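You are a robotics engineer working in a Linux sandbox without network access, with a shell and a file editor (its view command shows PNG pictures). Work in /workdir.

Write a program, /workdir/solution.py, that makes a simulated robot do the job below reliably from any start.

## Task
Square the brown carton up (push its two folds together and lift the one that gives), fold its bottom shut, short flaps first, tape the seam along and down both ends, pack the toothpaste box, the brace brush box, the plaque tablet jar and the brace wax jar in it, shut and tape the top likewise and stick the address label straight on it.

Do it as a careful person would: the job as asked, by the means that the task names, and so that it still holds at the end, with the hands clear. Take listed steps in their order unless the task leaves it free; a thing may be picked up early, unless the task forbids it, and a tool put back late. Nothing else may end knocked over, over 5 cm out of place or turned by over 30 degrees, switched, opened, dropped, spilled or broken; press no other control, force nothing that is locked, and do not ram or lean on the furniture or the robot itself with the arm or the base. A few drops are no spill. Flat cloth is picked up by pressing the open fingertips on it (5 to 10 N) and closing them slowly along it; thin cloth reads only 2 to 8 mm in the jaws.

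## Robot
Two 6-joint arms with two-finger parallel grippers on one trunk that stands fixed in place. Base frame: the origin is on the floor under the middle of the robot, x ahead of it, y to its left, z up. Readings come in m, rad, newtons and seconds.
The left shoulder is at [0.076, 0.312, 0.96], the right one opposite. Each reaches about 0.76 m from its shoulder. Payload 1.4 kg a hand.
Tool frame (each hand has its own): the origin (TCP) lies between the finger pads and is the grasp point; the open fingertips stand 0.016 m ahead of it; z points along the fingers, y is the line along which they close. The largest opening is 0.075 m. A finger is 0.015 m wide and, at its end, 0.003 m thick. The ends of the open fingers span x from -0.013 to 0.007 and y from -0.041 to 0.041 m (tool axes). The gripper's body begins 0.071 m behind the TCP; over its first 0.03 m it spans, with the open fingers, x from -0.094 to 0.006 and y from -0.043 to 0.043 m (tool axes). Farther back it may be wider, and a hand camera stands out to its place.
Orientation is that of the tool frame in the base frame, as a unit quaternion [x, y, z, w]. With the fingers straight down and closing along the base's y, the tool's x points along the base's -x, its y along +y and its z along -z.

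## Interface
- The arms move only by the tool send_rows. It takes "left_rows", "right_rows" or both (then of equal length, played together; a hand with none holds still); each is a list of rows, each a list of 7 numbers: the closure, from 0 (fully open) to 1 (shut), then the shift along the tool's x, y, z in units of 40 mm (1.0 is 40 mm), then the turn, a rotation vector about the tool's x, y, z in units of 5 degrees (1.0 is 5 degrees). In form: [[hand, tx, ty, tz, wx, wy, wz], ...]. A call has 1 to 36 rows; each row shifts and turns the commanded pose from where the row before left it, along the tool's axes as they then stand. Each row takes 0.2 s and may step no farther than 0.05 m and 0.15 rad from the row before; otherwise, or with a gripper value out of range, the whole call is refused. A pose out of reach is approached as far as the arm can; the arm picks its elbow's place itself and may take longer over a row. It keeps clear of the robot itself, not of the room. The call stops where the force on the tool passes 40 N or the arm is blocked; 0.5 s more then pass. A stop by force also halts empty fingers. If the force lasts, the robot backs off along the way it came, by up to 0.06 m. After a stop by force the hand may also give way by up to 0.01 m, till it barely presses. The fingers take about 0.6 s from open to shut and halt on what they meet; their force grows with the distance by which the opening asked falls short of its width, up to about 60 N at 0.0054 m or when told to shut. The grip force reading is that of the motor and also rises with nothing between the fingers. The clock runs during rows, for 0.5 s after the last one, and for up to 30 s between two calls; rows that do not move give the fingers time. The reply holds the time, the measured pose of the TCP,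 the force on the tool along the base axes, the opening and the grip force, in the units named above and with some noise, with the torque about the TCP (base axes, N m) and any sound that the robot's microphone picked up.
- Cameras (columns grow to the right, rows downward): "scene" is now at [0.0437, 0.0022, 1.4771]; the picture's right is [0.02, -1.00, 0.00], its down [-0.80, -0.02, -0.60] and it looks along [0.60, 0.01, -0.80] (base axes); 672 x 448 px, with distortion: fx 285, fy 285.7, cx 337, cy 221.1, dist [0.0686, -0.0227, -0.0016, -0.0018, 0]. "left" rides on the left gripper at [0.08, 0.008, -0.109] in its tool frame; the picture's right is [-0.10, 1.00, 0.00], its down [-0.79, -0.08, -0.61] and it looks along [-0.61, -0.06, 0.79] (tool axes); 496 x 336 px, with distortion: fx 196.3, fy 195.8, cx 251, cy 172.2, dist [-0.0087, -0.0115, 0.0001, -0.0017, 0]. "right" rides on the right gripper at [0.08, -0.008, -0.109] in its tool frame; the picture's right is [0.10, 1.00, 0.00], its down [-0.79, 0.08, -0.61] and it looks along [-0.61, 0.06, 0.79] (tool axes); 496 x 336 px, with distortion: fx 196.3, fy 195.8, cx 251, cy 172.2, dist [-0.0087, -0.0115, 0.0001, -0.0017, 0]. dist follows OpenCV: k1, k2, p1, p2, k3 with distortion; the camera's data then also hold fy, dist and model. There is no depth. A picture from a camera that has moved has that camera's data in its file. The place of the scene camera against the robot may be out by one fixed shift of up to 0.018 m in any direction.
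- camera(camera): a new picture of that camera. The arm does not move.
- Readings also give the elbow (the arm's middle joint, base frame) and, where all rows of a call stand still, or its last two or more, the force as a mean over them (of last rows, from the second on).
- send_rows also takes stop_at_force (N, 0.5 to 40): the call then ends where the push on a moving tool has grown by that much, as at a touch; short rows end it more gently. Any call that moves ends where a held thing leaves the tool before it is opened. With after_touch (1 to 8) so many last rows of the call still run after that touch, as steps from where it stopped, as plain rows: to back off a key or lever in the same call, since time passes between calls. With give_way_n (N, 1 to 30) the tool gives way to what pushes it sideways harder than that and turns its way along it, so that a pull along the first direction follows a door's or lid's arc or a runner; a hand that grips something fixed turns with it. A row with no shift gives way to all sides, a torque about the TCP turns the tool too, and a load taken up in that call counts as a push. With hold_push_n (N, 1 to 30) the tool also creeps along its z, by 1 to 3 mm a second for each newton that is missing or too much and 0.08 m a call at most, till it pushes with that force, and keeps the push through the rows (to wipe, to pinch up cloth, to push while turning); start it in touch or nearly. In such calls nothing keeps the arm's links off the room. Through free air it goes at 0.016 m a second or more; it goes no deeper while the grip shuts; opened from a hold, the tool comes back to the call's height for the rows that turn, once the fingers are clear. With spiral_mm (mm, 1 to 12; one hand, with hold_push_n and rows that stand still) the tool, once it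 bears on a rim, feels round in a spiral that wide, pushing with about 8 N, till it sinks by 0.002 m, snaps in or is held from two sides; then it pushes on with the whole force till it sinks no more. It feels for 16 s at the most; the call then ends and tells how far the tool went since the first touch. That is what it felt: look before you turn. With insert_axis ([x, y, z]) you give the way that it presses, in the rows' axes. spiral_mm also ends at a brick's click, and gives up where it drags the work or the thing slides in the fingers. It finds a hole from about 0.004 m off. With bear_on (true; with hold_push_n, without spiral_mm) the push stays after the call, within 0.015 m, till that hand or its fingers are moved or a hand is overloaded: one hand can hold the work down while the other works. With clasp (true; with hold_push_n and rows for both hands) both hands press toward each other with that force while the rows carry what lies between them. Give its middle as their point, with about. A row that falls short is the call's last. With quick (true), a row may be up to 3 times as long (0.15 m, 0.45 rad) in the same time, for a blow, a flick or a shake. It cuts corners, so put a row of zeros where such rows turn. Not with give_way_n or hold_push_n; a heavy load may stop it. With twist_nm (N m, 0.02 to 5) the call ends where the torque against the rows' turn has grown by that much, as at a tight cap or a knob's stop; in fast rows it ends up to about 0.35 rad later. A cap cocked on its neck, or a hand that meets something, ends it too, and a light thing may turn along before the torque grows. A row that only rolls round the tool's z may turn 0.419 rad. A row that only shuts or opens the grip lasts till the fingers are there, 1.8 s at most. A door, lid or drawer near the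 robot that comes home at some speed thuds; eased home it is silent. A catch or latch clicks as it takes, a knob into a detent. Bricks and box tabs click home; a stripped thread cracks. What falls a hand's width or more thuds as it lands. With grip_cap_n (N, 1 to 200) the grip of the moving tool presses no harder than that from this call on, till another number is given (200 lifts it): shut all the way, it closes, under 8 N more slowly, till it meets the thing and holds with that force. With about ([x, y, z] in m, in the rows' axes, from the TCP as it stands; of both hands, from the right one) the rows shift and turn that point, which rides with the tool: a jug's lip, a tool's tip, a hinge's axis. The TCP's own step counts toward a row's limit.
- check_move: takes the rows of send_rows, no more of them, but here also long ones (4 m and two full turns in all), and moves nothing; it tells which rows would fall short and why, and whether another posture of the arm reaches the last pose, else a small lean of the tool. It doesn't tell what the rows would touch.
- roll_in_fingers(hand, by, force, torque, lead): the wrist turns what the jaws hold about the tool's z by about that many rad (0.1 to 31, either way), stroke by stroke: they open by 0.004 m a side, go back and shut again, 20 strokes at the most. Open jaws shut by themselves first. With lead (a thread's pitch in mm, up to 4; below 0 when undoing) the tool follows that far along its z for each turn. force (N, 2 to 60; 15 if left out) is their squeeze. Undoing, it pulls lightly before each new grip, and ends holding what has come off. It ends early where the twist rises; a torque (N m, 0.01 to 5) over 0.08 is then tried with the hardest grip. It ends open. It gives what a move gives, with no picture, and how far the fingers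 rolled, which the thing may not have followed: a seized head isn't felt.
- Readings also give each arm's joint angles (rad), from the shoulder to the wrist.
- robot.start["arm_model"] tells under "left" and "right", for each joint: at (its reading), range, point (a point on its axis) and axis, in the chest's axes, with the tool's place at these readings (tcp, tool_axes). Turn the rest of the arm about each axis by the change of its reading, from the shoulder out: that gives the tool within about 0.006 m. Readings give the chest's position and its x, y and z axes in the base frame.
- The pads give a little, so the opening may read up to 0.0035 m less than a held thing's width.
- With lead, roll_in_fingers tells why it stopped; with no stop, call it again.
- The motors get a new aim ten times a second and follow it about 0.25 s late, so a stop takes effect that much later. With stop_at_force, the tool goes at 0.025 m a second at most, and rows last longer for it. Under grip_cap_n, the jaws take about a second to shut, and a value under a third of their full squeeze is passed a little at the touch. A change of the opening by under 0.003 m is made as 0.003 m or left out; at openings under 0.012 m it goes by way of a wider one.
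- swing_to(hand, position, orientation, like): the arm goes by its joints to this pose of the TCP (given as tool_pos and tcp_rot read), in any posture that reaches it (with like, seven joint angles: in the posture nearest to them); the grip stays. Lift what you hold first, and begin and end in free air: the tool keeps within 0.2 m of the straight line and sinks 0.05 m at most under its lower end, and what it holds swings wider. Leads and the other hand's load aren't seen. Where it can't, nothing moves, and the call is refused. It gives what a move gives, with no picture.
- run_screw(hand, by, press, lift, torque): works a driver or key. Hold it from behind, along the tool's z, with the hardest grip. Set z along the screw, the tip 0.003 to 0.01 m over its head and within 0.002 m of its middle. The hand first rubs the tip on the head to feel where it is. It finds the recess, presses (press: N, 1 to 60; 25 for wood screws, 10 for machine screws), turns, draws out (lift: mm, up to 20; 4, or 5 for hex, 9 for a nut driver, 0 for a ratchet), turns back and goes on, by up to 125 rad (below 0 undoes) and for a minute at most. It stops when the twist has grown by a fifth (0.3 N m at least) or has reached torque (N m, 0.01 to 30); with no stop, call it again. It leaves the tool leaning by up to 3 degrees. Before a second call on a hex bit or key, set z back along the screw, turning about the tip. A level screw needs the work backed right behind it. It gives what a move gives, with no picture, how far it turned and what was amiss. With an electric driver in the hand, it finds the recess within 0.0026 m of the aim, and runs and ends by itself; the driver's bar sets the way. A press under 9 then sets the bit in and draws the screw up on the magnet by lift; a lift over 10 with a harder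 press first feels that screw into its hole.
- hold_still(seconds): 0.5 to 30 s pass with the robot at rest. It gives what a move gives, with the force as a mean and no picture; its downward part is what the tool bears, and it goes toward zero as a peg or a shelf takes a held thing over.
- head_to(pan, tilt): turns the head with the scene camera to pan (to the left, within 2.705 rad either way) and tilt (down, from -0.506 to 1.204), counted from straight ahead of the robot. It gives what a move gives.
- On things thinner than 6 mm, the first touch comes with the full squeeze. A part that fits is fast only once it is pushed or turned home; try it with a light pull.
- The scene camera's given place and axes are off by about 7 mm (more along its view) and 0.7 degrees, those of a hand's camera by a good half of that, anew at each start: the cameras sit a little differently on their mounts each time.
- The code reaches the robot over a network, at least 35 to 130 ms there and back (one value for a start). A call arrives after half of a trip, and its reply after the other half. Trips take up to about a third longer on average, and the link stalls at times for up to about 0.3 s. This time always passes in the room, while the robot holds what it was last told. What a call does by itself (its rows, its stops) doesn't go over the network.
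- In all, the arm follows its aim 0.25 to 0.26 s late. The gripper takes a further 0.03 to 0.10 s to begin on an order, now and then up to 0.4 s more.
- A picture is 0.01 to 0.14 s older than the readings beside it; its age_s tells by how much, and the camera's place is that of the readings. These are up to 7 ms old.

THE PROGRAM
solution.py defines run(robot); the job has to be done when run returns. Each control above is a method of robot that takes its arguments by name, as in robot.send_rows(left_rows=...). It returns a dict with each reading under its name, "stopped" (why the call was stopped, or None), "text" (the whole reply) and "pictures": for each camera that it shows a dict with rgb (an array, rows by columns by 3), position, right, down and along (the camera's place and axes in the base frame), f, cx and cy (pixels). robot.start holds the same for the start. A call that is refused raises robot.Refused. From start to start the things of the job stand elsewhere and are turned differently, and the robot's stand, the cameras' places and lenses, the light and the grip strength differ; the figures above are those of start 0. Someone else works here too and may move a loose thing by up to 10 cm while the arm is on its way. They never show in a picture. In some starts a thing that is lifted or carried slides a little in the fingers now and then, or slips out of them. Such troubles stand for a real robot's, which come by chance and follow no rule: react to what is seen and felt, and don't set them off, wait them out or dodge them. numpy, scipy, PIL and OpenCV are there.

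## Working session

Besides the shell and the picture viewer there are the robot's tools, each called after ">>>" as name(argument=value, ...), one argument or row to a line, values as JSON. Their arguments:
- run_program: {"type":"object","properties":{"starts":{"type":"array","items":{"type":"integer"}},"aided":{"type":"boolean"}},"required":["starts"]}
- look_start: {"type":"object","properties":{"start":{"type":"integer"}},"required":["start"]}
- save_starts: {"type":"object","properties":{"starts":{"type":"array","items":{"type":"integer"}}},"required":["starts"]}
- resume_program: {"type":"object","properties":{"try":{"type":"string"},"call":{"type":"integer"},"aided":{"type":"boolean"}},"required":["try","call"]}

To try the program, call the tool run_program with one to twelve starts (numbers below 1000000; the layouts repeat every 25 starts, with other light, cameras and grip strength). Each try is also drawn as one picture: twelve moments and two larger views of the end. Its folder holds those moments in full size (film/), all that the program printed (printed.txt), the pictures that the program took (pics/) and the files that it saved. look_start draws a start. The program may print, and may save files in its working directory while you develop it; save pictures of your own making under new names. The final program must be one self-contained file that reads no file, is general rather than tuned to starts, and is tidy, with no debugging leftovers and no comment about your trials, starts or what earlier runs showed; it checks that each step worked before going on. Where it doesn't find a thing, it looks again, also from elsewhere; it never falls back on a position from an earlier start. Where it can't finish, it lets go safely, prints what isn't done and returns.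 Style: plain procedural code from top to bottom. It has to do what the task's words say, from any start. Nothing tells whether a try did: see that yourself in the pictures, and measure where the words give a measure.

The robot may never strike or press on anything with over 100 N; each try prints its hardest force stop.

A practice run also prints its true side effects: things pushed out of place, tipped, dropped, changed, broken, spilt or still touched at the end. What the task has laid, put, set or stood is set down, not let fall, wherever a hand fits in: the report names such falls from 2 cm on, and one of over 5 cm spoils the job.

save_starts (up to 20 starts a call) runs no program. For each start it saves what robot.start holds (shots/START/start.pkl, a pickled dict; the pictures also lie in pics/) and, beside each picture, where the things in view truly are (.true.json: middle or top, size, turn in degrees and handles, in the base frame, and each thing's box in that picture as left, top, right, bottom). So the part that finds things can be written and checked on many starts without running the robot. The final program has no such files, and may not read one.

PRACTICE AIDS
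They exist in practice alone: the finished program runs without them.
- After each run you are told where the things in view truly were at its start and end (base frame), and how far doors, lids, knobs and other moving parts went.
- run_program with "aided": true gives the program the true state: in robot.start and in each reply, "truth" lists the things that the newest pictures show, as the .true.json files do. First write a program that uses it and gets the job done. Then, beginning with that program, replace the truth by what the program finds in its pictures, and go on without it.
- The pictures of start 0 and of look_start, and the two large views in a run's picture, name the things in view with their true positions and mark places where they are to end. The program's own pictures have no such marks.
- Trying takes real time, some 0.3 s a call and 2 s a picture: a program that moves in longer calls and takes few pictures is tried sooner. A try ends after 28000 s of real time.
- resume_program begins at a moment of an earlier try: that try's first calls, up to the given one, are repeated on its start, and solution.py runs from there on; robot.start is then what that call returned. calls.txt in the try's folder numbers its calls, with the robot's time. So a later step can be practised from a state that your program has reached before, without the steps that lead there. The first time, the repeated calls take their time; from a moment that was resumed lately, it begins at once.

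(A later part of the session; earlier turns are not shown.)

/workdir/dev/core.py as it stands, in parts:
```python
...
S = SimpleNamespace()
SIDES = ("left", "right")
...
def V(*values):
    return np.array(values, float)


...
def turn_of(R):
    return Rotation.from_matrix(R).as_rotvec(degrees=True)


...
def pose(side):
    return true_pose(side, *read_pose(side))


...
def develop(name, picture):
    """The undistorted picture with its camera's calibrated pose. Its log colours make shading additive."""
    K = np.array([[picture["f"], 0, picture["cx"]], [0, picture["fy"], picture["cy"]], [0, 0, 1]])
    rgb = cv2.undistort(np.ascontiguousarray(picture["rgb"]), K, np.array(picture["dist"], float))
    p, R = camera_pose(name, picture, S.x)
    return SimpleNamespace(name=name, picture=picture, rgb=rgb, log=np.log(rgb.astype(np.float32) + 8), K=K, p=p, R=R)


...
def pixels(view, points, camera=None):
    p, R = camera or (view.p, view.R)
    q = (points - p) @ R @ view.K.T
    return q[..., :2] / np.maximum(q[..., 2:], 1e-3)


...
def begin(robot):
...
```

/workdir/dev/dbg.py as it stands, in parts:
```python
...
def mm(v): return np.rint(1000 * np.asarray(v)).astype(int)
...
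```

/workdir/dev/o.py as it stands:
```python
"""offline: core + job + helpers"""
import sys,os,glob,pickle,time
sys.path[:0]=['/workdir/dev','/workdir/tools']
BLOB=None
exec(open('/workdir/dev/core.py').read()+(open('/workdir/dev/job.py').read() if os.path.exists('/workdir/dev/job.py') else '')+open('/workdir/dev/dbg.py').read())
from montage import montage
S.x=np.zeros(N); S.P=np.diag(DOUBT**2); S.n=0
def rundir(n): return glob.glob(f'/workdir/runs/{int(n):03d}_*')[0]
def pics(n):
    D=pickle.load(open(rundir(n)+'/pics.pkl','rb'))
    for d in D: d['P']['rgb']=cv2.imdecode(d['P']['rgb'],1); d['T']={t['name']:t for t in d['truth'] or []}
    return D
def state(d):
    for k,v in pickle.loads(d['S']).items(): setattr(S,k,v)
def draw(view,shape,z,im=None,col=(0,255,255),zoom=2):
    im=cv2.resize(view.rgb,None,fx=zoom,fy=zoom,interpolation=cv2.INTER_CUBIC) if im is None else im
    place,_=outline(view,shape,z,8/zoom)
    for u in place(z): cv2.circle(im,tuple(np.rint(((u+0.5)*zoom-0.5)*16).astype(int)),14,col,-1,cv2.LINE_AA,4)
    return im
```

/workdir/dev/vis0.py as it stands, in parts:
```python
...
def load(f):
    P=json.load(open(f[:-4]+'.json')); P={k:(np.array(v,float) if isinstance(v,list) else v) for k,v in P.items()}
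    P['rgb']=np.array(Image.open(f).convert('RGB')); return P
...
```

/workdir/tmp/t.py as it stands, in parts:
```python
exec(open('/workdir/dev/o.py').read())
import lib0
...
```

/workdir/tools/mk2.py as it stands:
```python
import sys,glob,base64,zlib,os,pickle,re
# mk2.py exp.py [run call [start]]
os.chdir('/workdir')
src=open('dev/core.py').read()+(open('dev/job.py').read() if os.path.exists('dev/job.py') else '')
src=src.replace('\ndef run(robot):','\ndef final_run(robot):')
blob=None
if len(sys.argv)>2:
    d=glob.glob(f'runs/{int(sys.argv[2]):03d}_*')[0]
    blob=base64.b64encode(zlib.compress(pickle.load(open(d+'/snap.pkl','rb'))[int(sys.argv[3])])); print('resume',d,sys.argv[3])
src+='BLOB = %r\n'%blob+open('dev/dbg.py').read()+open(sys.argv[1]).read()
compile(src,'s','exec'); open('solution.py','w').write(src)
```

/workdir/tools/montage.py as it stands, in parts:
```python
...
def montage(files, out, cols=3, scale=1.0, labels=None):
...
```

```bash
cd /workdir; sed -n 150,274p dev/lib0.py; for r in 043 044 045 046 061; do echo "== $r"; sed -n '/^def main/,$p' runs/${r}_start1/solution.py | head -40; done
```

```text
    m = S.model[side]; R = np.eye(3); t = np.zeros(3); pts = []; axs = []
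    for k, i in enumerate(JOINTS):
        P = np.array(m["point"][i]); A = unit(m["axis"][i])
        pts.append(R @ P + t + CHEST); axs.append(R @ A)
        Ri = spin(A, q[k] - m["at"][i]); t = t + R @ (P - Ri @ P); R = R @ Ri
    return R @ np.array(m["tcp"]) + t + CHEST, R @ np.array(m["tool_axes"]).T, np.array(pts), np.array(axs)
def limits(side): return np.array([S.model[side]["range"][i] for i in JOINTS])
def ik(side, p, R, q=None):
    L = limits(side); q = V(0, 0.4, 1.6, 0.8, 1.57, 0) if q is None else q.copy()
    for _ in range(60):
        a, Q, pts, axs = fk(side, q)
        e = np.r_[p - a, 0.2 * Rot.from_matrix(R @ Q.T).as_rotvec()]
        if np.linalg.norm(e) < 1e-4: break
        J = np.vstack([np.cross(axs, a - pts).T, 0.2 * axs.T])
        d = J.T @ np.linalg.solve(J @ J.T + 1e-4 * np.eye(6), e)
        q = np.clip(q + d * min(1, 0.4 / np.abs(d).max()), L[:, 0], L[:, 1])
    return q, np.linalg.norm(e)
def loaded(side, p, R, *loads):
    """commanded pose at which the tool stands at (p, R) and exerts the forces (F, point)."""
    q, _ = ik(side, p, R); a, Q, pts, axs = fk(side, q)
    tau = sum(np.cross(axs, at - pts) @ F for F, at in loads)
    b, B, _, _ = fk(side, q + tau / STIFF)
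    return p + b - a, Rot.from_matrix(B @ Q.T @ R).as_matrix()
def press(side, pt, R, F):
    return loaded(side, *tip(pt, R), (V(*F), V(*pt)))
def tipat(s):
    p, R = meas(s); return p + R[:, 2] * 0.016
LIM = np.radians([[-148, 173], [-88, 118], [2, 175], [-88, 88], [2, 178], [-118, 118]])
def arm(side, p, R):
    """analytic IK -> (q, points [J2,J3,J4,wrist], shortfall)"""
    s = 1 if side == "right" else -1
    w = p - 0.1663 * R[:, 2] - 0.044 * R[:, 0]
    foot = np.array([0.06, -0.3 * s, 0.96])
    az = np.arctan2(w[1] - foot[1], w[0] - foot[0])
    e = np.array([np.cos(az), np.sin(az), 0]); n = np.array([-e[1], e[0], 0]); up = np.array([0, 0, 1.0])
    z = R[:, 2]; pitch = np.arctan2(-z[2], z @ e)
    if pitch < -2: pitch += 2 * np.pi
    u = e * np.cos(pitch) - up * np.sin(pitch); down = np.cross(n, u)
    j2 = foot + 0.02 * e; j4 = w - 0.074 * u
    a, b = (j4 - j2) @ e, j4[2] - j2[2]; d = np.hypot(a, b); l1, l2 = 0.264, 0.2523
    short = max(0, d - (l1 + l2))
    bend = np.arccos(np.clip((d * d - l1 * l1 - l2 * l2) / (2 * l1 * l2), -1, 1))
    q2 = np.arctan2(a, b) - np.arctan2(l2 * np.sin(bend), l1 + l2 * np.cos(bend))
    q3 = bend + 0.2402
    q4 = pitch - (q2 + q3 - np.pi / 2)
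    q5 = np.pi / 2 - s * np.arcsin(np.clip(z @ n, -1, 1))
    q6 = s * np.arctan2(R[:, 0] @ np.cross(z, down), R[:, 0] @ down)
    j3 = j2 + l1 * (e * np.sin(q2) + up * np.cos(q2))
    return np.array([s * az, q2, q3, q4, q5, q6]), np.array([j2, j3, j4, w]), short
def margin(side, p, R):
    """smallest room to a limit in degrees (elbow stretch counted too), and its name"""
    q, pts, short = arm(side, p, R)
    m = np.degrees(np.minimum(q - LIM[:, 0], LIM[:, 1] - q)); m[2] = min(m[2], np.degrees(q[2] - 0.2402) - 10 - short * 1000)
    cam = p + R @ np.array([0.088, 0, -0.118]); j4 = pts[2]
    body = min(max(cam[0] - 0.18, cam[2] - 0.88), max(j4[0] - 0.21, j4[2] - 0.92), max(j4[0] - 0.17, j4[2] - 0.96)) * 500
    j = int(np.argmin(m))
    return (body, "body") if body < m[j] else (m[j], f"J{j+1}")

def fk6(side, q):
    s = 1 if side == "right" else -1
    A = spin(V(0,0,1), s*q[0]); n = A[:,1]; Y = V(0,1,0)
    j1 = V(0.06,-0.3*s,0.96); j2 = j1 + A@V(0.02,0,0)
    A2 = A@spin(Y,q[1]); j3 = j2 + A2@V(0,0,0.264)
    A3 = A2@spin(Y,q[2]-np.pi/2); j4 = j3 + A3@V(0.245,0,0.06)
    A4 = A3@spin(Y,q[3]); w = j4 + A4@V(0.074,0,0)
    A5 = A4@spin(V(0,0,-s),q[4]-np.pi/2); A6 = A5@spin(V(s,0,0),q[5])
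    R = A6@np.array([[0,0,1],[0,1,0],[-1,0,0.]])
    return w + 0.1663*R[:,2] + 0.044*R[:,0], R, np.array([j1,j2,j3,j4,w,w]), np.array([V(0,0,s),n,n,n,-s*A4[:,2],s*A5[:,0]])
def loaded(side, p, R, *loads):
    q = arm(side, p, R)[0]; a, Q, pts, axs = fk6(side, q)
    tau = sum(np.cross(axs, at - pts) @ F for F, at in loads)
    b, B, _, _ = fk6(side, q + tau / STIFF)
    return p + b - a, Rot.from_matrix(B @ Q.T @ R).as_matrix()
def gunframe(psi,beta):
    t=rz(psi)@V(1,0,0); z=V(0,0,1); b=np.radians(beta)
    X=-z*np.cos(b)-t*np.sin(b); Y=-t*np.cos(b)+z*np.sin(b)
    return np.column_stack([X,Y,np.cross(X,Y)])
COM = V(0.02,-0.002,-0.004); ROLLER = V(0.141,-0.05,0); WG = 4.0
def gun_cmd(o, Gf, F=None, w=1.0, side="right"):
    """o: roller centre; S.gp/S.gR = tool in gun frame"""
    p = o + Gf @ (S.gp - ROLLER); R = Gf @ S.gR
    loads = [(V(0,0,WG*w), o + Gf @ (COM - ROLLER))] + ([(V(*F), o)] if F is not None else [])
    return loaded(side, p, R, *loads)
def gun_at(side="right"):
    p, R = meas(side); Gf = R @ S.gR.T
    return p + Gf @ (ROLLER - S.gp), Gf
def gun_truth():
    pic("scene"); t = S.truth["red tape gun"]; return t
def swing(left=None, right=None, **kw):
    """joint-space way to each hand's list of poses"""
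    ways = {s: w if isinstance(w, list) else [w] for s, w in (("left", left), ("right", right)) if w is not None}
    cur = {s: S.cmd[s] for s in ways}; out = {s: [] for s in ways}
    for i in range(max(len(w) for w in ways.values())):
        goal = {s: w[min(i, len(w) - 1)] for s, w in ways.items()}
        qs = {s: (arm(s, *cur[s])[0], arm(s, *goal[s][:2])[0]) for s in ways}
        n = int(max(np.abs(b - a).max() for a, b in qs.values()) / 0.1) + 1
        for s, (a, b) in qs.items():
            m = margin(s, *goal[s][:2])
            if m[0] < 0: print("MARGIN", s, m)
            g = goal[s][2] if len(goal[s]) > 2 else None
            out[s] += [(*fk6(s, a + (b - a) * k / n)[:2], g) for k in range(1, n + 1)]; cur[s] = goal[s][:2]
    return go(**out, dp=0.049, dr=0.149, **kw)
def at(side, pt, R, F=None, g=None):
    m = margin(side, *tip(pt, R))
    if m[0] < 0: print("MARGIN", side, m, pt)
    return (*(tip(pt, R) if F is None else press(side, pt, R, F)), g)
REST = {"left": (V(0.24,0.46,1.0), rz(35)@DOWN), "right": (V(0.24,-0.46,1.0), rz(-35)@DOWN)}
def tr(tag=""):
    pic("scene"); carton_truth(f"{tag} {np.round(force('left')).astype(int)}{np.round(force('right')).astype(int)}")
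def clasp_R(side, gam, pitch, roll=0):
    s = 1 if side == "left" else -1; g = np.radians(gam)
    return rot([0,1,0], pitch) @ frame_zx(V(np.sin(g), -s*np.cos(g), 0), -V(np.cos(g), s*np.sin(g), 0)) @ rz(s*roll)

def gun_go(way, dp=0.02, dr=0.1, left=None, **kw):
    """way: list of (roller, Gf, F); straight for the roller"""
    out = []; cur = S.gun
    for w in way if isinstance(way, list) else [way]:
        w = (w[0], w[1], V(*w[2]) if len(w) > 2 else V(0,0,0)); n = max(steps_needed(cur, w, dp, dr), int(np.linalg.norm(w[2] - cur[2]) / 2))
        for k in range(1, n + 1):
            o, Gf = between(cur, w, k / n); out.append(gun_cmd(o, Gf, cur[2] + (w[2] - cur[2]) * k / n))
            m = margin("right", *out[-1])
            if m[0] < 0: print("MARGIN gun", m, o)
        cur = w
    S.gun = cur
    return go(right=out, left=left, dp=0.049, dr=0.149, **kw)
== 043
def main(robot):
    begin(robot); S.log=[]
    c=V(0.414,-0.003,TABLE); yaw=44; zc=0.9135
    RL=seam_R(yaw); U=lambda v,u,z: V(c[0],c[1],zc)+rz(yaw)@V(v,u,z); RR=stroke_R(yaw,180,50,0,-90)
    cfg={"left":(0,RL,0.04),"right":(180,RR,-0.04)}
    def pose(s, a, r, F=0, off=0.005, up=0):
        az, R, sd = cfg[s]; p, n = flap_pt(c, yaw, az, 0.07, zc, a, sd, r, off)
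        return at(s, p + V(0,0,up), R, -n*F, 1)
    go(right=[pose("right",75,0.05,5),pose("right",90,0.045,9,0.0)],left=[pose("left",75,0.05,5),pose("left",90,0.045,9,0.0)],dp=0.005); tr("both down")
    go(right=[pose("right",70,0.04,0,0.01),pose("right",50,0.04,0,0.02),pose("right",50,0.04,0,0.04,0.04)],left=[pose("left",70,0.04,0,0.01),pose("left",50,0.04,0,0.02),pose("left",50,0.04,0,0.04,0.04)],dp=0.01)
    swing(**REST); tr("free")
    g,gy=gun_now(); take_gun(g,gy,False)
    g2=V(0.35,-0.385,0.769)+rz(75)@V(0.045,0.018,0); lay_gun(g2,75)
    p,R=S.cmd["right"]; g,gy=gun_now(); print(g,gy)
    take_gun(g,gy,True)
    c,yaw=box_truth(); print(c,yaw); S.c=c; S.yaw=yaw
    gun_go([(S.gun[0]+V(0.02,-0.02,0.05),S.gun[1]),(U(-0.02,-0.2,-0.06),gunframe(yaw+90,0)),(U(0,-0.15,-0.05),gunframe(yaw+90,0))]); gun_state(c,yaw,zc,"up"); print(gun_truth()); carton_truth()
    RL=seam_R(yaw,35); gL=0.2
    swing(left=at("left",U(0,0.06,0.09),RL,g=gL)); pic("left")
    go(left=at("left",U(0,0.06,0.04),RL),dp=0.015)
    for z,F in ((0.025,2),(0.012,8),(0.004,16)):
        go(left=at("left",U(0,0.06,z),RL,(0,0,-F)),dp=0.005); tr(f"straddle {np.round(1000*rz(yaw).T@(tipat('left')-U(0,0,0)))}")
    pic("left"); pic("right")

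def run(robot):
    try: main(robot)
    finally: dump()
== 044
def main(robot):
    begin(robot); S.log=[]
    c=S.c; yaw=S.yaw; zc=0.9135; B=rz(yaw); U=lambda v,u,z: V(c[0],c[1],zc)+B@V(v,u,z)
    RL=seam_R(yaw,35)
    go(left=at("left",U(-0.012,0.065,0.04),RL),dp=0.015)
    go(left=[at("left",U(-0.012,0.065,z),RL,(0,0,-F)) for z,F in ((0.025,2),(0.012,8),(0.004,16))],dp=0.005); tr(f"straddle {np.round(1000*B.T@(tipat('left')-U(0,0,0)))}")
    v=-0.007; r=0.0125; e=-0.102
    G=lambda b: gunframe(yaw+90,b)
    def st(tag,rr): gun_state(c,yaw,zc,tag); print("    ",{k:x for k,x in rr.items() if k in ("sound","sounds")} or "", end=""); txt(rr)
    st("near",gun_go((U(v,e-r-0.006,-0.05),G(-8)),dp=0.01))
    st("press",gun_go([(U(v,e-r+0.003,-0.05),G(-8)),(U(v,e-r,-0.05),G(-8),B@V(0,5,0))],dp=0.004)); tr(); pic("right")
    st("up",gun_go((U(v,e-r,-0.005),G(-8),B@V(0,4,1.5)),dp=0.005)); tr(); pic("left")
    arc=[(U(v,e-r*np.cos(a),r*np.sin(a)),G(0),B@V(0,4*np.cos(a)+1.5*np.sin(a),-5*np.sin(a)+1.5*np.cos(a))) for a in np.radians([0,30,60,90])]
    st("edge",gun_go(arc,dp=0.005)); tr(); pic("left")
    for u in (-0.06,-0.02):
        st("top",gun_go((U(v,u,r),G(0),B@V(0,1.5,-6)),dp=0.006)); tr(); pic("left")
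    print([k for k in S.truth if "carton" not in k]); print(S.truth["red tape gun"])

def run(robot):
    try: main(robot)
    finally: dump()
== 045
def main(robot):
    begin(robot); S.log=[]
    c=S.c; yaw=S.yaw; zc=0.9135; B=rz(yaw); U=lambda v,u,z: V(c[0],c[1],zc)+B@V(v,u,z)
    v=-0.005; r=0.0125; e=-0.098
    G=lambda b: gunframe(yaw+90,b)
    def st(tag,rr): gun_state(c,yaw,zc,tag+" "+"".join(l for l in rr["text"].split("\n") if "heard" in l))
    st("edge",gun_go([(U(v,e-r,0.008),G(-6),B@V(0,2,2)),(U(v,e-0.005,0.022),G(-3),B@V(0,1,1)),(U(v,e+0.012,0.022),G(0),B@V(0,1,0))],dp=0.005)); tr()
    st("down",gun_go([(U(v,e+0.012,0.014),G(0),B@V(0,1,0)),(U(v,e+0.012,0.016),G(0),B@V(0,1,-6))],dp=0.004)); tr(); pic("left")
    for u in (-0.05,-0.015):
        st("top",gun_go((U(v,u,0.016),G(0),B@V(0,1.5,-6)),dp=0.006)); tr(); pic("left")
    print(S.truth["red tape gun"])
    RL=seam_R(yaw,35)
    go(left=[at("left",U(-0.012,0.065,z),RL,(0,0,-F)) for z,F in ((0.008,8),(0.012,0),(0.05,0))],dp=0.008); tr("left off"); pic("left")
    go(left=at("left",U(0,0.16,0.09),RL)); tr("left away"); pic("left")

def run(robot):
    try: main(robot)
    finally: dump()
== 046
def main(robot):
    begin(robot); S.log=[]
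    c=S.c; yaw=S.yaw; zc=0.9135; B=rz(yaw); U=lambda v,u,z: V(c[0],c[1],zc)+B@V(v,u,z)
    v=-0.005; r=0.0125; e=0.105
    G=lambda b: gunframe(yaw+90,b)
    def st(tag,rr): gun_state(c,yaw,zc,tag+" "+"".join(l for l in rr["text"].split("\n") if "heard" in l))
    p,R=peek(V(0.44,0.28,0.96),V(0.36,0.06,0.84),"left",[1,0,0]); print(margin("left",p,R))
    p,R=max(((peek(V(0.42,0.30,0.95),V(0.36,0.06,0.84),"left",rz(a)@V(1,0,0.3))) for a in range(0,360,30)),key=lambda x:margin("left",*x)[0]); print(margin("left",p,R))
    swing(left=(p,R,0)); pic("left")
    st("top",gun_go([(U(v,0.0,0.016),G(0),B@V(0,0,-6)),(U(v,0.085,0.016),G(35),B@V(0,0,-5))],dp=0.006,dr=0.05)); tr(); pic("left")
    st("edge",gun_go([(U(v,0.095,0.012),G(40),B@V(0,0,-2)),(U(v,e+0.008,0.008),G(42)),(U(v,e+r,-0.005),G(42))],dp=0.004)); tr(); pic("left")
    st("down",gun_go([(U(v,e+r-0.002,-0.03),G(42))],dp=0.004)); tr(); pic("left")
    st("down",gun_go([(U(v,e+r-0.004,-0.055),G(42))],dp=0.004)); tr(); pic("left")
    for b in (32,22,10):
        st("cut",gun_go([(U(v,e+r+(42-b)*0.0004,-0.055),G(b))],dp=0.004,dr=0.04)); tr(); pic("left")
    st("away",gun_go([(U(v,e+r+0.06,-0.055),G(10))],dp=0.006,dr=0.04)); tr(); pic("left")

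def run(robot):
    try: main(robot)
    finally: dump()
== 061
def main(robot):
    begin(robot); S.log=[]; S.misses=0
    c=S.c-V(0.005,0.004,0); yaw=S.yaw; zc=0.8445
    B=rz(yaw); U=lambda v,u,z: V(c[0],c[1],zc)+B@V(v,u,z)
    RL = seam_R(yaw); RR = stroke_R(yaw, 180, 50, 0, -90); cfg = {"left": (0, RL, 0.02), "right": (180, RR, 0.0)}
    def pose(s, a, r, F=0, off=0.005, up=0, H=0):
        az, R, sd = cfg[s]; p, n = flap_pt(c, yaw, az, 0.07, zc, a, sd, r, off)
        return at(s, p + V(0,0,up), R, -n*F - rz(yaw + az) @ V(H,0,0), 1)
    def rep(tag):
        m = lambda s: np.round(B.T @ (tipat(s) - U(0,0,0))*1000).astype(int)
        tr(f"{tag} {m('left')}{m('right')}")
    cs = lambda a: np.cos(np.radians(a)); F=9
    swing(right=pose("right",0,0.057,0,0.035,0.05),left=pose("left",0,0.057,0,0.035,0.05))
    go(right=pose("right",0,0.057,0,0.025),left=pose("left",0,0.022,0,0.025),dp=0.02)
    way=[(0,0),(12,F),(25,F),(45,0.75*F),(65,0.6*F)]
    go(right=[pose("right",a,0.057,f) for a,f in way[:3]],left=[pose("left",0,0.022,H=f*cs(a)) for a,f in way[:3]],dp=0.005); rep("25")
    go(right=[pose("right",a,0.057,f) for a,f in way[3:]],left=[pose("left",0,0.022,H=f*cs(a)) for a,f in way[3:]],dp=0.005); rep("65")
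    RV=stroke_R(yaw,180,35,0,-90); w=0.05
    def block(up=0,N=0,H=0,out=0):
        mid=U(-0.0715+w/2*cs(35)-out,0,0.004-w/2*cs(55)+up)
        return at("right",mid,RV,B@V(H,0,-N),1-w/0.075)
    go(right=[pose("right",80,0.05,5),pose("right",90,0.045,8,0.0)],left=[pose("left",0,0.022),pose("left",0,0.03,0,0.015)],dp=0.005); rep("90")
    go(right=[pose("right",70,0.045,0,0.01),block(0.05,0,0,0.015)],left=pose("left",0,0.057,0,0.015),dp=0.01,wait=2); rep("open"); pic("right")
    go(right=[block(0.02,3,0,0.012),block(0.003,10,0,0.008),block(0,14,0,0)],dp=0.005); rep("block"); pic("right")
    go(left=[pose("left",a,0.057,f) for a,f in way[:3]],right=[block(0,14,f*cs(a)*0.8) for a,f in way[:3]],dp=0.005); rep("25")
    go(left=[pose("left",a,0.057,f) for a,f in way[3:]],right=[block(0,14,f*cs(a)*0.8) for a,f in way[3:]],dp=0.005); rep("65")
    go(left=[pose("left",75,0.05,5),pose("left",90,0.045,9,0)],right=block(0,12),dp=0.005); rep("down")
    go(left=[pose("left",70,0.04,0,0.01),pose("left",50,0.04,0,0.02),pose("left",50,0.04,0,0.04,0.04)],right=[block(0.01,5,0,0.005),block(0.04,0,0,0.015),block(0.09,0,0,0.03)],dp=0.01)
    swing(**REST); tr("free")

def run(robot):
    try: main(robot)
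    finally: dump()
```

```bash
cd /workdir; ls runs/063*; ls runs/063_start0/pics; ls shots; ls shots/0; cat tools/montage.py tools/last.py; python3 -c "
import json,glob
f=glob.glob('shots/0/pics/*scene.true.json')[0]
for t in json.load(open(f)): print(t)
" | cut -c1-420
```

```text
runs/063_start0:
calls.txt
film
film.png
pics
pics.pkl
printed.txt
snap.pkl
solution.py

runs/063_start12:
calls.txt
film
film.png
pics
pics.pkl
printed.txt
snap.pkl
solution.py

runs/063_start15:
calls.txt
film
film.png
pics
pics.pkl
printed.txt
snap.pkl
solution.py

runs/063_start17:
calls.txt
film
film.png
pics
pics.pkl
printed.txt
snap.pkl
solution.py

runs/063_start19:
calls.txt
film
film.png
pics
pics.pkl
printed.txt
snap.pkl
solution.py

runs/063_start2:
calls.txt
film
film.png
pics
pics.pkl
printed.txt
snap.pkl
solution.py

runs/063_start3:
calls.txt
film
film.png
pics
pics.pkl
printed.txt
snap.pkl
solution.py

runs/063_start4:
calls.txt
film
film.png
pics
pics.pkl
printed.txt
snap.pkl
solution.py

runs/063_start6:
calls.txt
film
film.png
pics
pics.pkl
printed.txt
snap.pkl
solution.py

runs/063_start7:
calls.txt
film
film.png
pics
pics.pkl
printed.txt
snap.pkl
solution.py

runs/063_start8:
calls.txt
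film
film.png
pics
pics.pkl
printed.txt
snap.pkl
solution.py

runs/063_start9:
calls.txt
film
film.png
pics
pics.pkl
printed.txt
snap.pkl
solution.py
000_left.json
000_left.png
000_right.json
000_right.png
000_scene.json
000_scene.png
003_scene.json
003_scene.png
005_left.json
005_left.png
008_left.json
008_left.png
010_left.json
010_left.png
014_right.json
014_right.png
017_right.json
017_right.png
019_right.json
019_right.png
0
1
10
11
12
13
14
15
16
17
18
19
2
3
4
5
6
7
8
9
pics
start.pkl
import sys, numpy as np
from PIL import Image, ImageDraw
def montage(files, out, cols=3, scale=1.0, labels=None):
    ims=[Image.open(f).convert('RGB') if isinstance(f,str) else Image.fromarray(f) for f in files]
    ims=[i.resize((int(i.width*scale),int(i.height*scale)),Image.LANCZOS) for i in ims]
    w=max(i.width for i in ims);h=max(i.height for i in ims)
    rows=(len(ims)+cols-1)//cols
    M=Image.new('RGB',(w*cols,h*rows))
    for k,i in enumerate(ims):
        M.paste(i,((k%cols)*w,(k//cols)*h))
        lab = labels[k] if labels else (files[k][-28:] if isinstance(files[k],str) else str(k))
        ImageDraw.Draw(M).text(((k%cols)*w+3,(k//cols)*h+3),lab,fill=(255,255,0))
    M.save(out)
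if __name__=='__main__':
    montage(sys.argv[4:],sys.argv[1],int(sys.argv[2]),float(sys.argv[3]))
import sys,glob,os
sys.path.insert(0,'/workdir/tools')
from montage import montage
import argparse
ap=argparse.ArgumentParser();ap.add_argument('-r',default=None);ap.add_argument('-c',type=int,default=3);ap.add_argument('-s',type=float,default=1.0)
ap.add_argument('-k',default='');ap.add_argument('-a',type=int,default=0);ap.add_argument('-b',type=int,default=999);ap.add_argument('--crop',default=None);ap.add_argument('--film',action='store_true');ap.add_argument('-o',default='/workdir/tmp/m.png')
ap.add_argument('-i',default=None)
a=ap.parse_args()
runs=sorted(glob.glob('/workdir/runs/*'),key=lambda p:int(os.path.basename(p).split('_')[0]))
run=runs[-1] if a.r is None else [r for r in runs if int(os.path.basename(r).split('_')[0])==int(a.r)][0]
fs=sorted(glob.glob(run+('/film/*' if a.film else '/pics/*')+a.k+'*.png'),key=lambda p:int(os.path.basename(p).split('_')[0]))
if not a.film: fs=[f for f in fs if not os.path.basename(f).startswith('000')]
fs=fs[a.a:a.b]
if a.i: fs=[fs[int(i)] for i in a.i.split(',')]
from PIL import Image;import numpy as np
ims=[]
for f in fs:
    im=Image.open(f).convert('RGB')
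    if a.crop and ('scene' in f or a.film or a.k): im=im.crop(tuple(map(int,a.crop.split(','))))
    ims.append(np.array(im))
montage(ims,a.o,a.c,a.s,[os.path.basename(f)[:-4] for f in fs]);print(run,len(fs))
time_s
things
```

```bash
cd /workdir; python3 -c "
import json,glob
f=glob.glob('shots/0/pics/*scene.true.json')[0]
for t in json.load(open(f))['things']: print(t)
" | cut -c1-330; python3 tools/montage.py tmp/m.png 2 1.2 runs/063_start{0,2,3,4}/pics/003_scene.png
```

```text
{'name': 'brown carton', 'centre': [0.487, 0.011, 0.742], 'size': [0.2, 0.101, 0.004], 'yaw': -85.0, 'tilt': 0, 'foot_top_z': [0.74, 0.743]}
{'name': 'toothpaste box', 'centre': [0.608, 0.24, 0.759], 'size': [0.125, 0.036, 0.03], 'yaw': -90.0, 'tilt': 0, 'foot_top_z': [0.744, 0.774], 'box': [242, 203, 286, 219]}
{'name': 'brown carton inside', 'top': [0.443, 0.007, 0.813], 'size': [0.188, 0.128], 'yaw': -85.0}
{'name': 'brace brush box', 'centre': [0.525, 0.24, 0.755], 'size': [0.09, 0.045, 0.022], 'yaw': -90.0, 'tilt': 0, 'foot_top_z': [0.744, 0.766], 'box': [243, 225, 276, 243]}
{'name': 'plaque tablet jar', 'centre': [0.43, 0.28, 0.764], 'size': [0.038, 0.038, 0.04], 'yaw': -90.0, 'tilt': 0, 'foot_top_z': [0.744, 0.784], 'box': [229, 251, 246, 269]}
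{'name': 'brace wax jar', 'centre': [0.43, 0.202, 0.76], 'size': [0.042, 0.042, 0.032], 'yaw': -90.0, 'tilt': 0, 'foot_top_z': [0.744, 0.776], 'box': [258, 252, 275, 270]}
{'name': 'address label', 'centre': [0.503, -0.472, 0.815], 'size': [0.066, 0.102, 0.0], 'yaw': -88.0, 'tilt': 0, 'foot_top_z': [0.814, 0.816], 'box': [503, 242, 521, 253]}
{'name': 'brown carton back bottom flap', 'centre': [0.414, -0.136, 0.751], 'handles': [[0.389, -0.171, 0.751]], 'moves': 'turns', 'axis': [0.09, -1.0, 0.0], 'pivot': [0.449, -0.133, 0.751], 'now': 0.0, 'shut_open': [90.0, 0.0], 'box': [352, 261, 426, 286]}
{'name': 'brown carton front bottom flap', 'centre': [0.401, 0.003, 0.742], 'handles': [[0.371, 0.033, 0.742]], 'moves': 'turns', 'axis': [-0.09, 1.0, 0.0], 'pivot': [0.437, 0.006, 0.742], 'now': 0.0, 'shut_open': [90.0, 0.0], 'box': [302, 263, 374, 290]}
{'name': 'brown carton left bottom flap', 'centre': [0.402, 0.034, 0.748], 'handles': [[0.377, 0.009, 0.749]], 'moves': 'turns', 'axis': [0.09, -1.0, 0.03], 'pivot': [0.438, 0.037, 0.748], 'now': 0.0, 'shut_open': [90.0, 0.0], 'box': [302, 261, 352, 288]}
{'name': 'folded teal t-shirt', 'centre': [0.494, 0.482, 0.792], 'size': [0.189, 0.229, 0.021], 'yaw': -90.0, 'tilt': 0, 'foot_top_z': [0.782, 0.802], 'box': [118, 203, 211, 270]}
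{'name': 'folded teal t-shirt', 'centre': [0.495, 0.483, 0.771], 'size': [0.189, 0.229, 0.021], 'yaw': -89.0, 'tilt': 0, 'foot_top_z': [0.758, 0.783], 'box': [123, 214, 212, 276]}
{'name': 'brown carton back wall', 'centre': [0.5, -0.128, 0.751], 'moves': 'turns', 'axis': [-1.0, -0.09, 0.0], 'pivot': [0.509, -0.228, 0.749], 'now': 178.0, 'shut_open': [90.0, 0.0], 'box': [347, 232, 378, 263]}
{'name': 'folded teal t-shirt', 'centre': [0.499, 0.476, 0.75], 'size': [0.189, 0.229, 0.021], 'yaw': -91.0, 'tilt': 0, 'foot_top_z': [0.738, 0.762], 'box': [141, 217, 217, 278]}
{'name': 'brown carton left wall', 'centre': [0.485, 0.041, 0.748], 'moves': 'turns', 'axis': [-1.0, -0.09, 0.0], 'pivot': [0.491, -0.029, 0.749], 'now': 2.0, 'shut_open': [90.0, 0.0], 'box': [301, 234, 350, 265]}
{'name': 'brown carton back top flap', 'centre': [0.586, -0.121, 0.751], 'handles': [[0.613, -0.118, 0.751]], 'moves': 'turns', 'axis': [-0.09, 1.0, 0.0], 'pivot': [0.55, -0.124, 0.751], 'now': 0.0, 'shut_open': [90.0, 0.0], 'box': [347, 214, 356, 232]}
```

View /workdir/tmp/m.png

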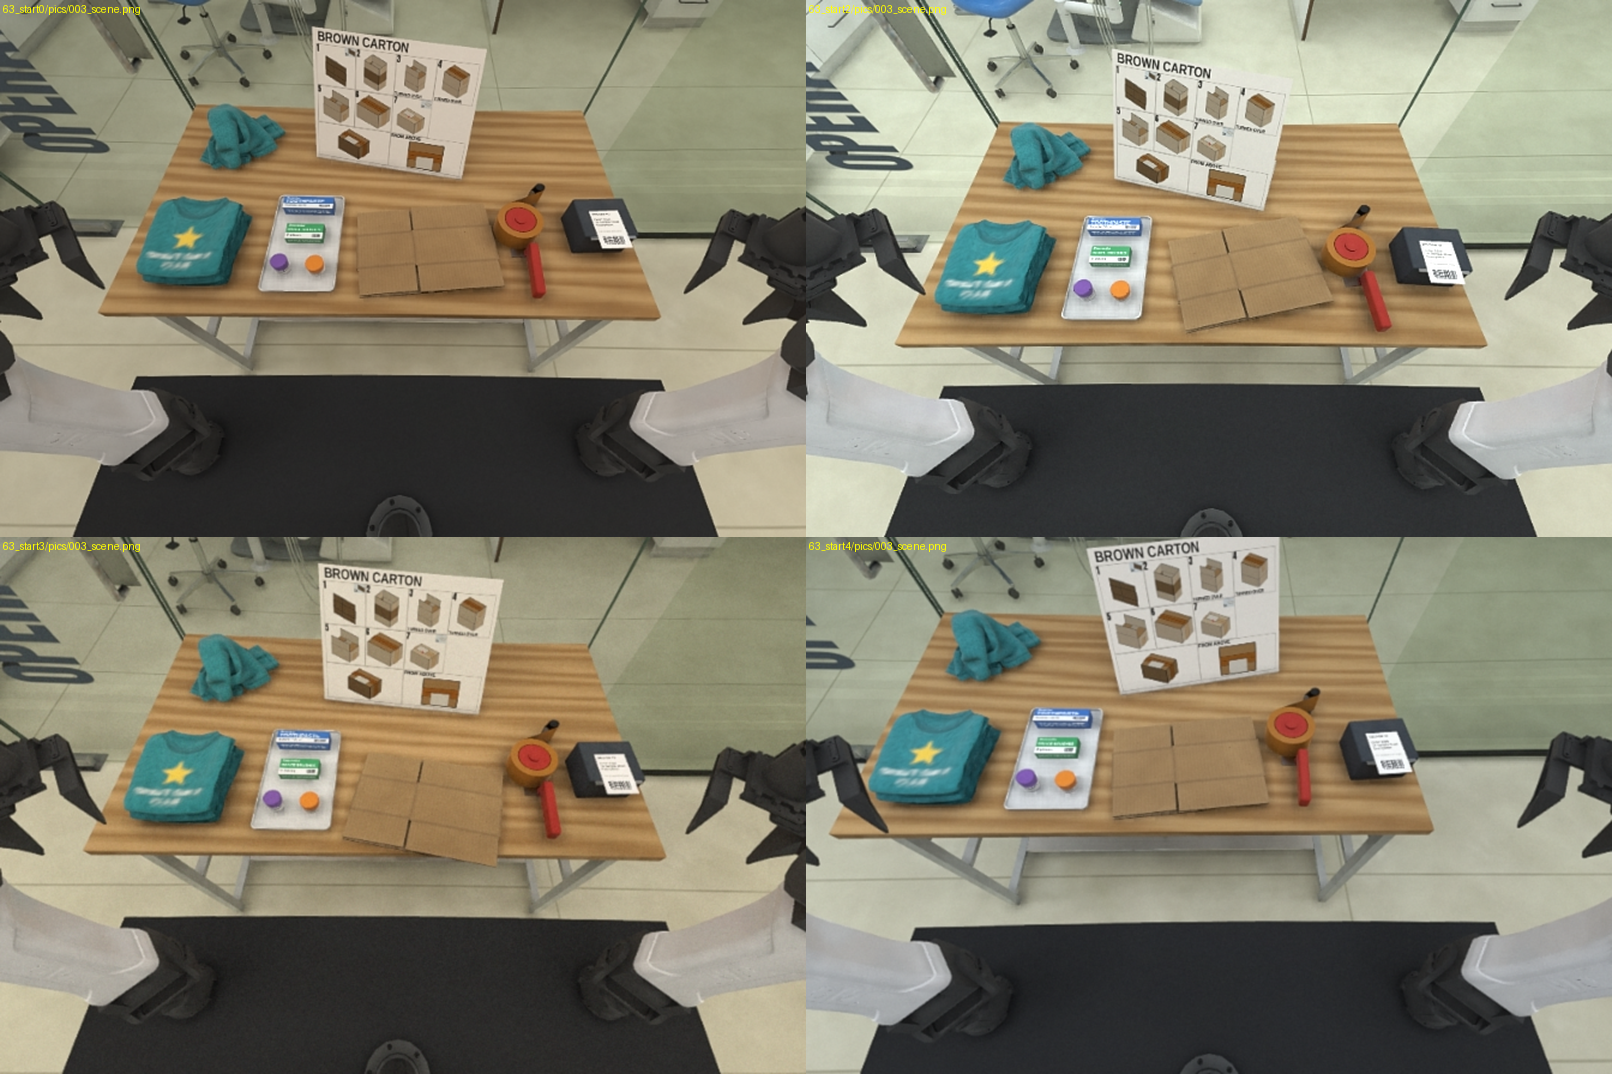

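```bash
cd /workdir; python3 - <<'E'
s=open('dev/o.py').read()
s=s.replace("def rundir(n): return glob.glob(f'/workdir/runs/{int(n):03d}_*')[0]","def rundir(n,st=None): return sorted(glob.glob(f'/workdir/runs/{int(n):03d}_'+('*' if st is None else f'start{st}')))[0]")
s=s.replace("def pics(n):\n    D=pickle.load(open(rundir(n)+","def pics(n,st=None):\n    D=pickle.load(open(rundir(n,st)+")
open('dev/o.py','w').write(s)
s=open('tools/mk2.py').read()
s=s.replace("d=glob.glob(f'runs/{int(sys.argv[2]):03d}_*')[0]","d=sorted(glob.glob(f'runs/{int(sys.argv[2]):03d}_'+(f'start{sys.argv[4]}' if len(sys.argv)>4 else '*')))[0]")
open('tools/mk2.py','w').write(s)
E
cat > tmp/a.py <<'E'
exec(open('/workdir/dev/o.py').read())
ims=[]
for st in (0,3,8,15):
    D=pics(63,st); d=D[0]; state(d); v=develop('scene',d['P'])
    xs=np.arange(0.80,0.15,-0.003); ys=np.arange(0.55,-0.65,-0.003)
    g=np.stack(np.broadcast_arrays(xs[:,None],ys[None],0.748),-1)
    o=cv2.remap(v.log,pixels(v,g).astype(np.float32),None,cv2.INTER_LINEAR)
    w=o[...,0]-o[...,2]; r=o[...,0]-o[...,1]
    f=lambda a,lo,hi: np.repeat(np.clip((a-lo)/(hi-lo)*255,0,255).astype(np.uint8)[...,None],3,2)
    ims+=[np.clip(np.exp(o)-8,0,255).astype(np.uint8),f(w,0.3,1.1),f(r,0.1,0.45),f(o.mean(2),4.3,5.2)]
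montage(ims,'tmp/m.png',4,1.0)
E
python3 tmp/a.py
```

```text
(no output)
```

View /workdir/tmp/m.png

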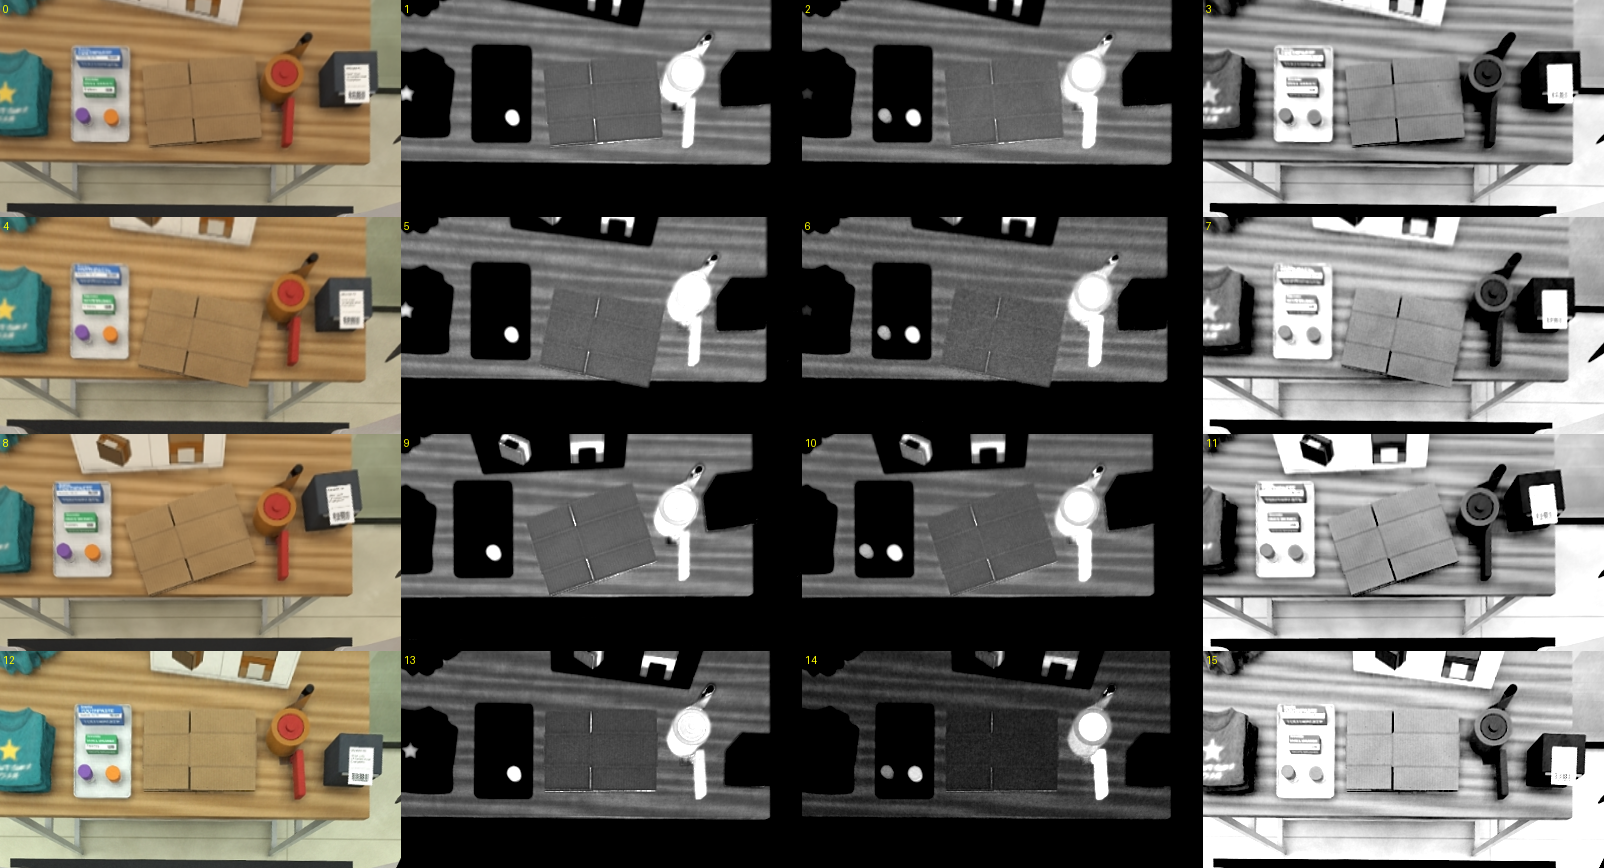

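```bash
cd /workdir; cat dev/geom.py; cat > tmp/a.py <<'E'
exec(open('/workdir/dev/o.py').read())
ims=[]
class R0: pass
for st in range(8):
    r=R0(); r.start=pickle.load(open(f'shots/{st}/start.pkl','rb')); begin(r)
    for side in SIDES[:1]:
        print(st,side,mm(S.mount[side][0]*10)/10,turn_of(S.mount[side][1]),r.start['pictures'][side]['f'],r.start['pictures'][side]['cx'],r.start['pictures'][side]['cy'])
        v=develop(side,r.start['pictures'][side]); p,R=pose(side)
        im=cv2.resize(v.rgb,None,fx=3,fy=3,interpolation=cv2.INTER_CUBIC)
        for y in (-1,1):
          for x in (-0.0,):
            for yy in (0.0375,0.0405):
              u=pixels(v,p+R@V(x,y*yy,0.016)); cv2.circle(im,tuple(np.rint((u+0.5)*3-0.5).astype(int)),2,(0,255,255),-1)
        cx,cy=int(v.K[0,2]*3),int(v.K[1,2]*3)
        ims.append(im[cy-120:cy+260,cx-390:cx+390])
montage(ims,'tmp/m.png',2,1.0)
E
python3 tmp/a.py
```

```text
import numpy as np, cv2
from scipy.spatial.transform import Rotation as Rot
def project(P, X):
    X=np.atleast_2d(X); C=np.array([P["right"],P["down"],P["along"]])
    q=(X-P["position"])@C.T; x,y=q[:,0]/q[:,2],q[:,1]/q[:,2]
    k1,k2,p1,p2,k3=P["dist"]; r=x*x+y*y; s=1+k1*r+k2*r*r+k3*r**3
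    return np.c_[P["cx"]+P["f"]*(x*s+2*p1*x*y+p2*(r+2*x*x)),P["cy"]+P["fy"]*(y*s+p1*(r+2*y*y)+2*p2*x*y)]
def rect(z,x0,x1,y0,y1): return [(x0,y0,z),(x1,y0,z),(x1,y1,z),(x0,y1,z)]
def ring(z,cx,r,n=10): return [(cx+r*np.cos(a),r*np.sin(a),z) for a in np.linspace(0,2*np.pi,n,endpoint=False)]
def hand_parts(w,side):
    """list of lofts (lists of rings) in tool frame"""
    parts=[]
    for s in (1,-1):
        parts.append([rect(z,x0,x1,s*(w/2),s*(w/2+t)) for z,x0,x1,t in [(0.016,-0.008,0.005,0.003),(-0.005,-0.02,0.006,0.007),(-0.03,-0.04,0.006,0.017),(-0.05,-0.065,0.006,0.025),(-0.058,-0.088,0.006,0.026),(-0.072,-0.088,0.006,0.026)]])
    parts.append([rect(z,-0.094,0.006,-0.046,0.046) for z in (-0.066,-0.09)])
    parts.append([ring(z,-0.044,0.03) for z in (-0.09,-0.13,-0.17,-0.2)])
    s=1 if side=="left" else -1
    parts.append([rect(z,0.075,0.105,0.008*s-0.013,0.008*s+0.013) for z in (-0.102,-0.135)])
    parts.append([[(x,0.008*s*f+a,-0.125+b) for a,b in((-.004,-.004),(.004,-.004),(.004,.004),(-.004,.004))] for x,f in((-0.015,0),(0.08,1))])
    return [np.array(p) for p in parts]
def edges(parts):
    E=[]
    for L in parts:
        for r in L: E+=[(r[i],r[(i+1)%len(r)]) for i in range(len(r))]
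        for a,b in zip(L[:-1],L[1:]): E+=list(zip(a,b))
    return np.array(E)
0 left [  80.     7.4 -108.6] [-28.338 -31.229  91.86 ] 196.3 251.0 172.2
1 left [  79.7    7.5 -108.7] [-28.418 -31.387  91.668] 196.3 251.0 172.2
2 left [  79.9    7.1 -108.4] [-28.439 -31.344  91.729] 196.3 251.0 172.2
3 left [  80.1    7.6 -108.6] [-28.38  -31.417  91.662] 196.3 251.0 172.2
4 left [  79.5    7.1 -108.6] [-28.469 -31.316  91.843] 196.3 251.0 172.2
5 left [  80.2    7.5 -108.6] [-28.416 -31.425  91.918] 196.3 251.0 172.2
6 left [  80.1    7.3 -108.9] [-28.497 -31.375  91.689] 196.3 251.0 172.2
7 left [  80.4    7.2 -108.4] [-28.515 -31.309  91.675] 196.3 251.0 172.2
```

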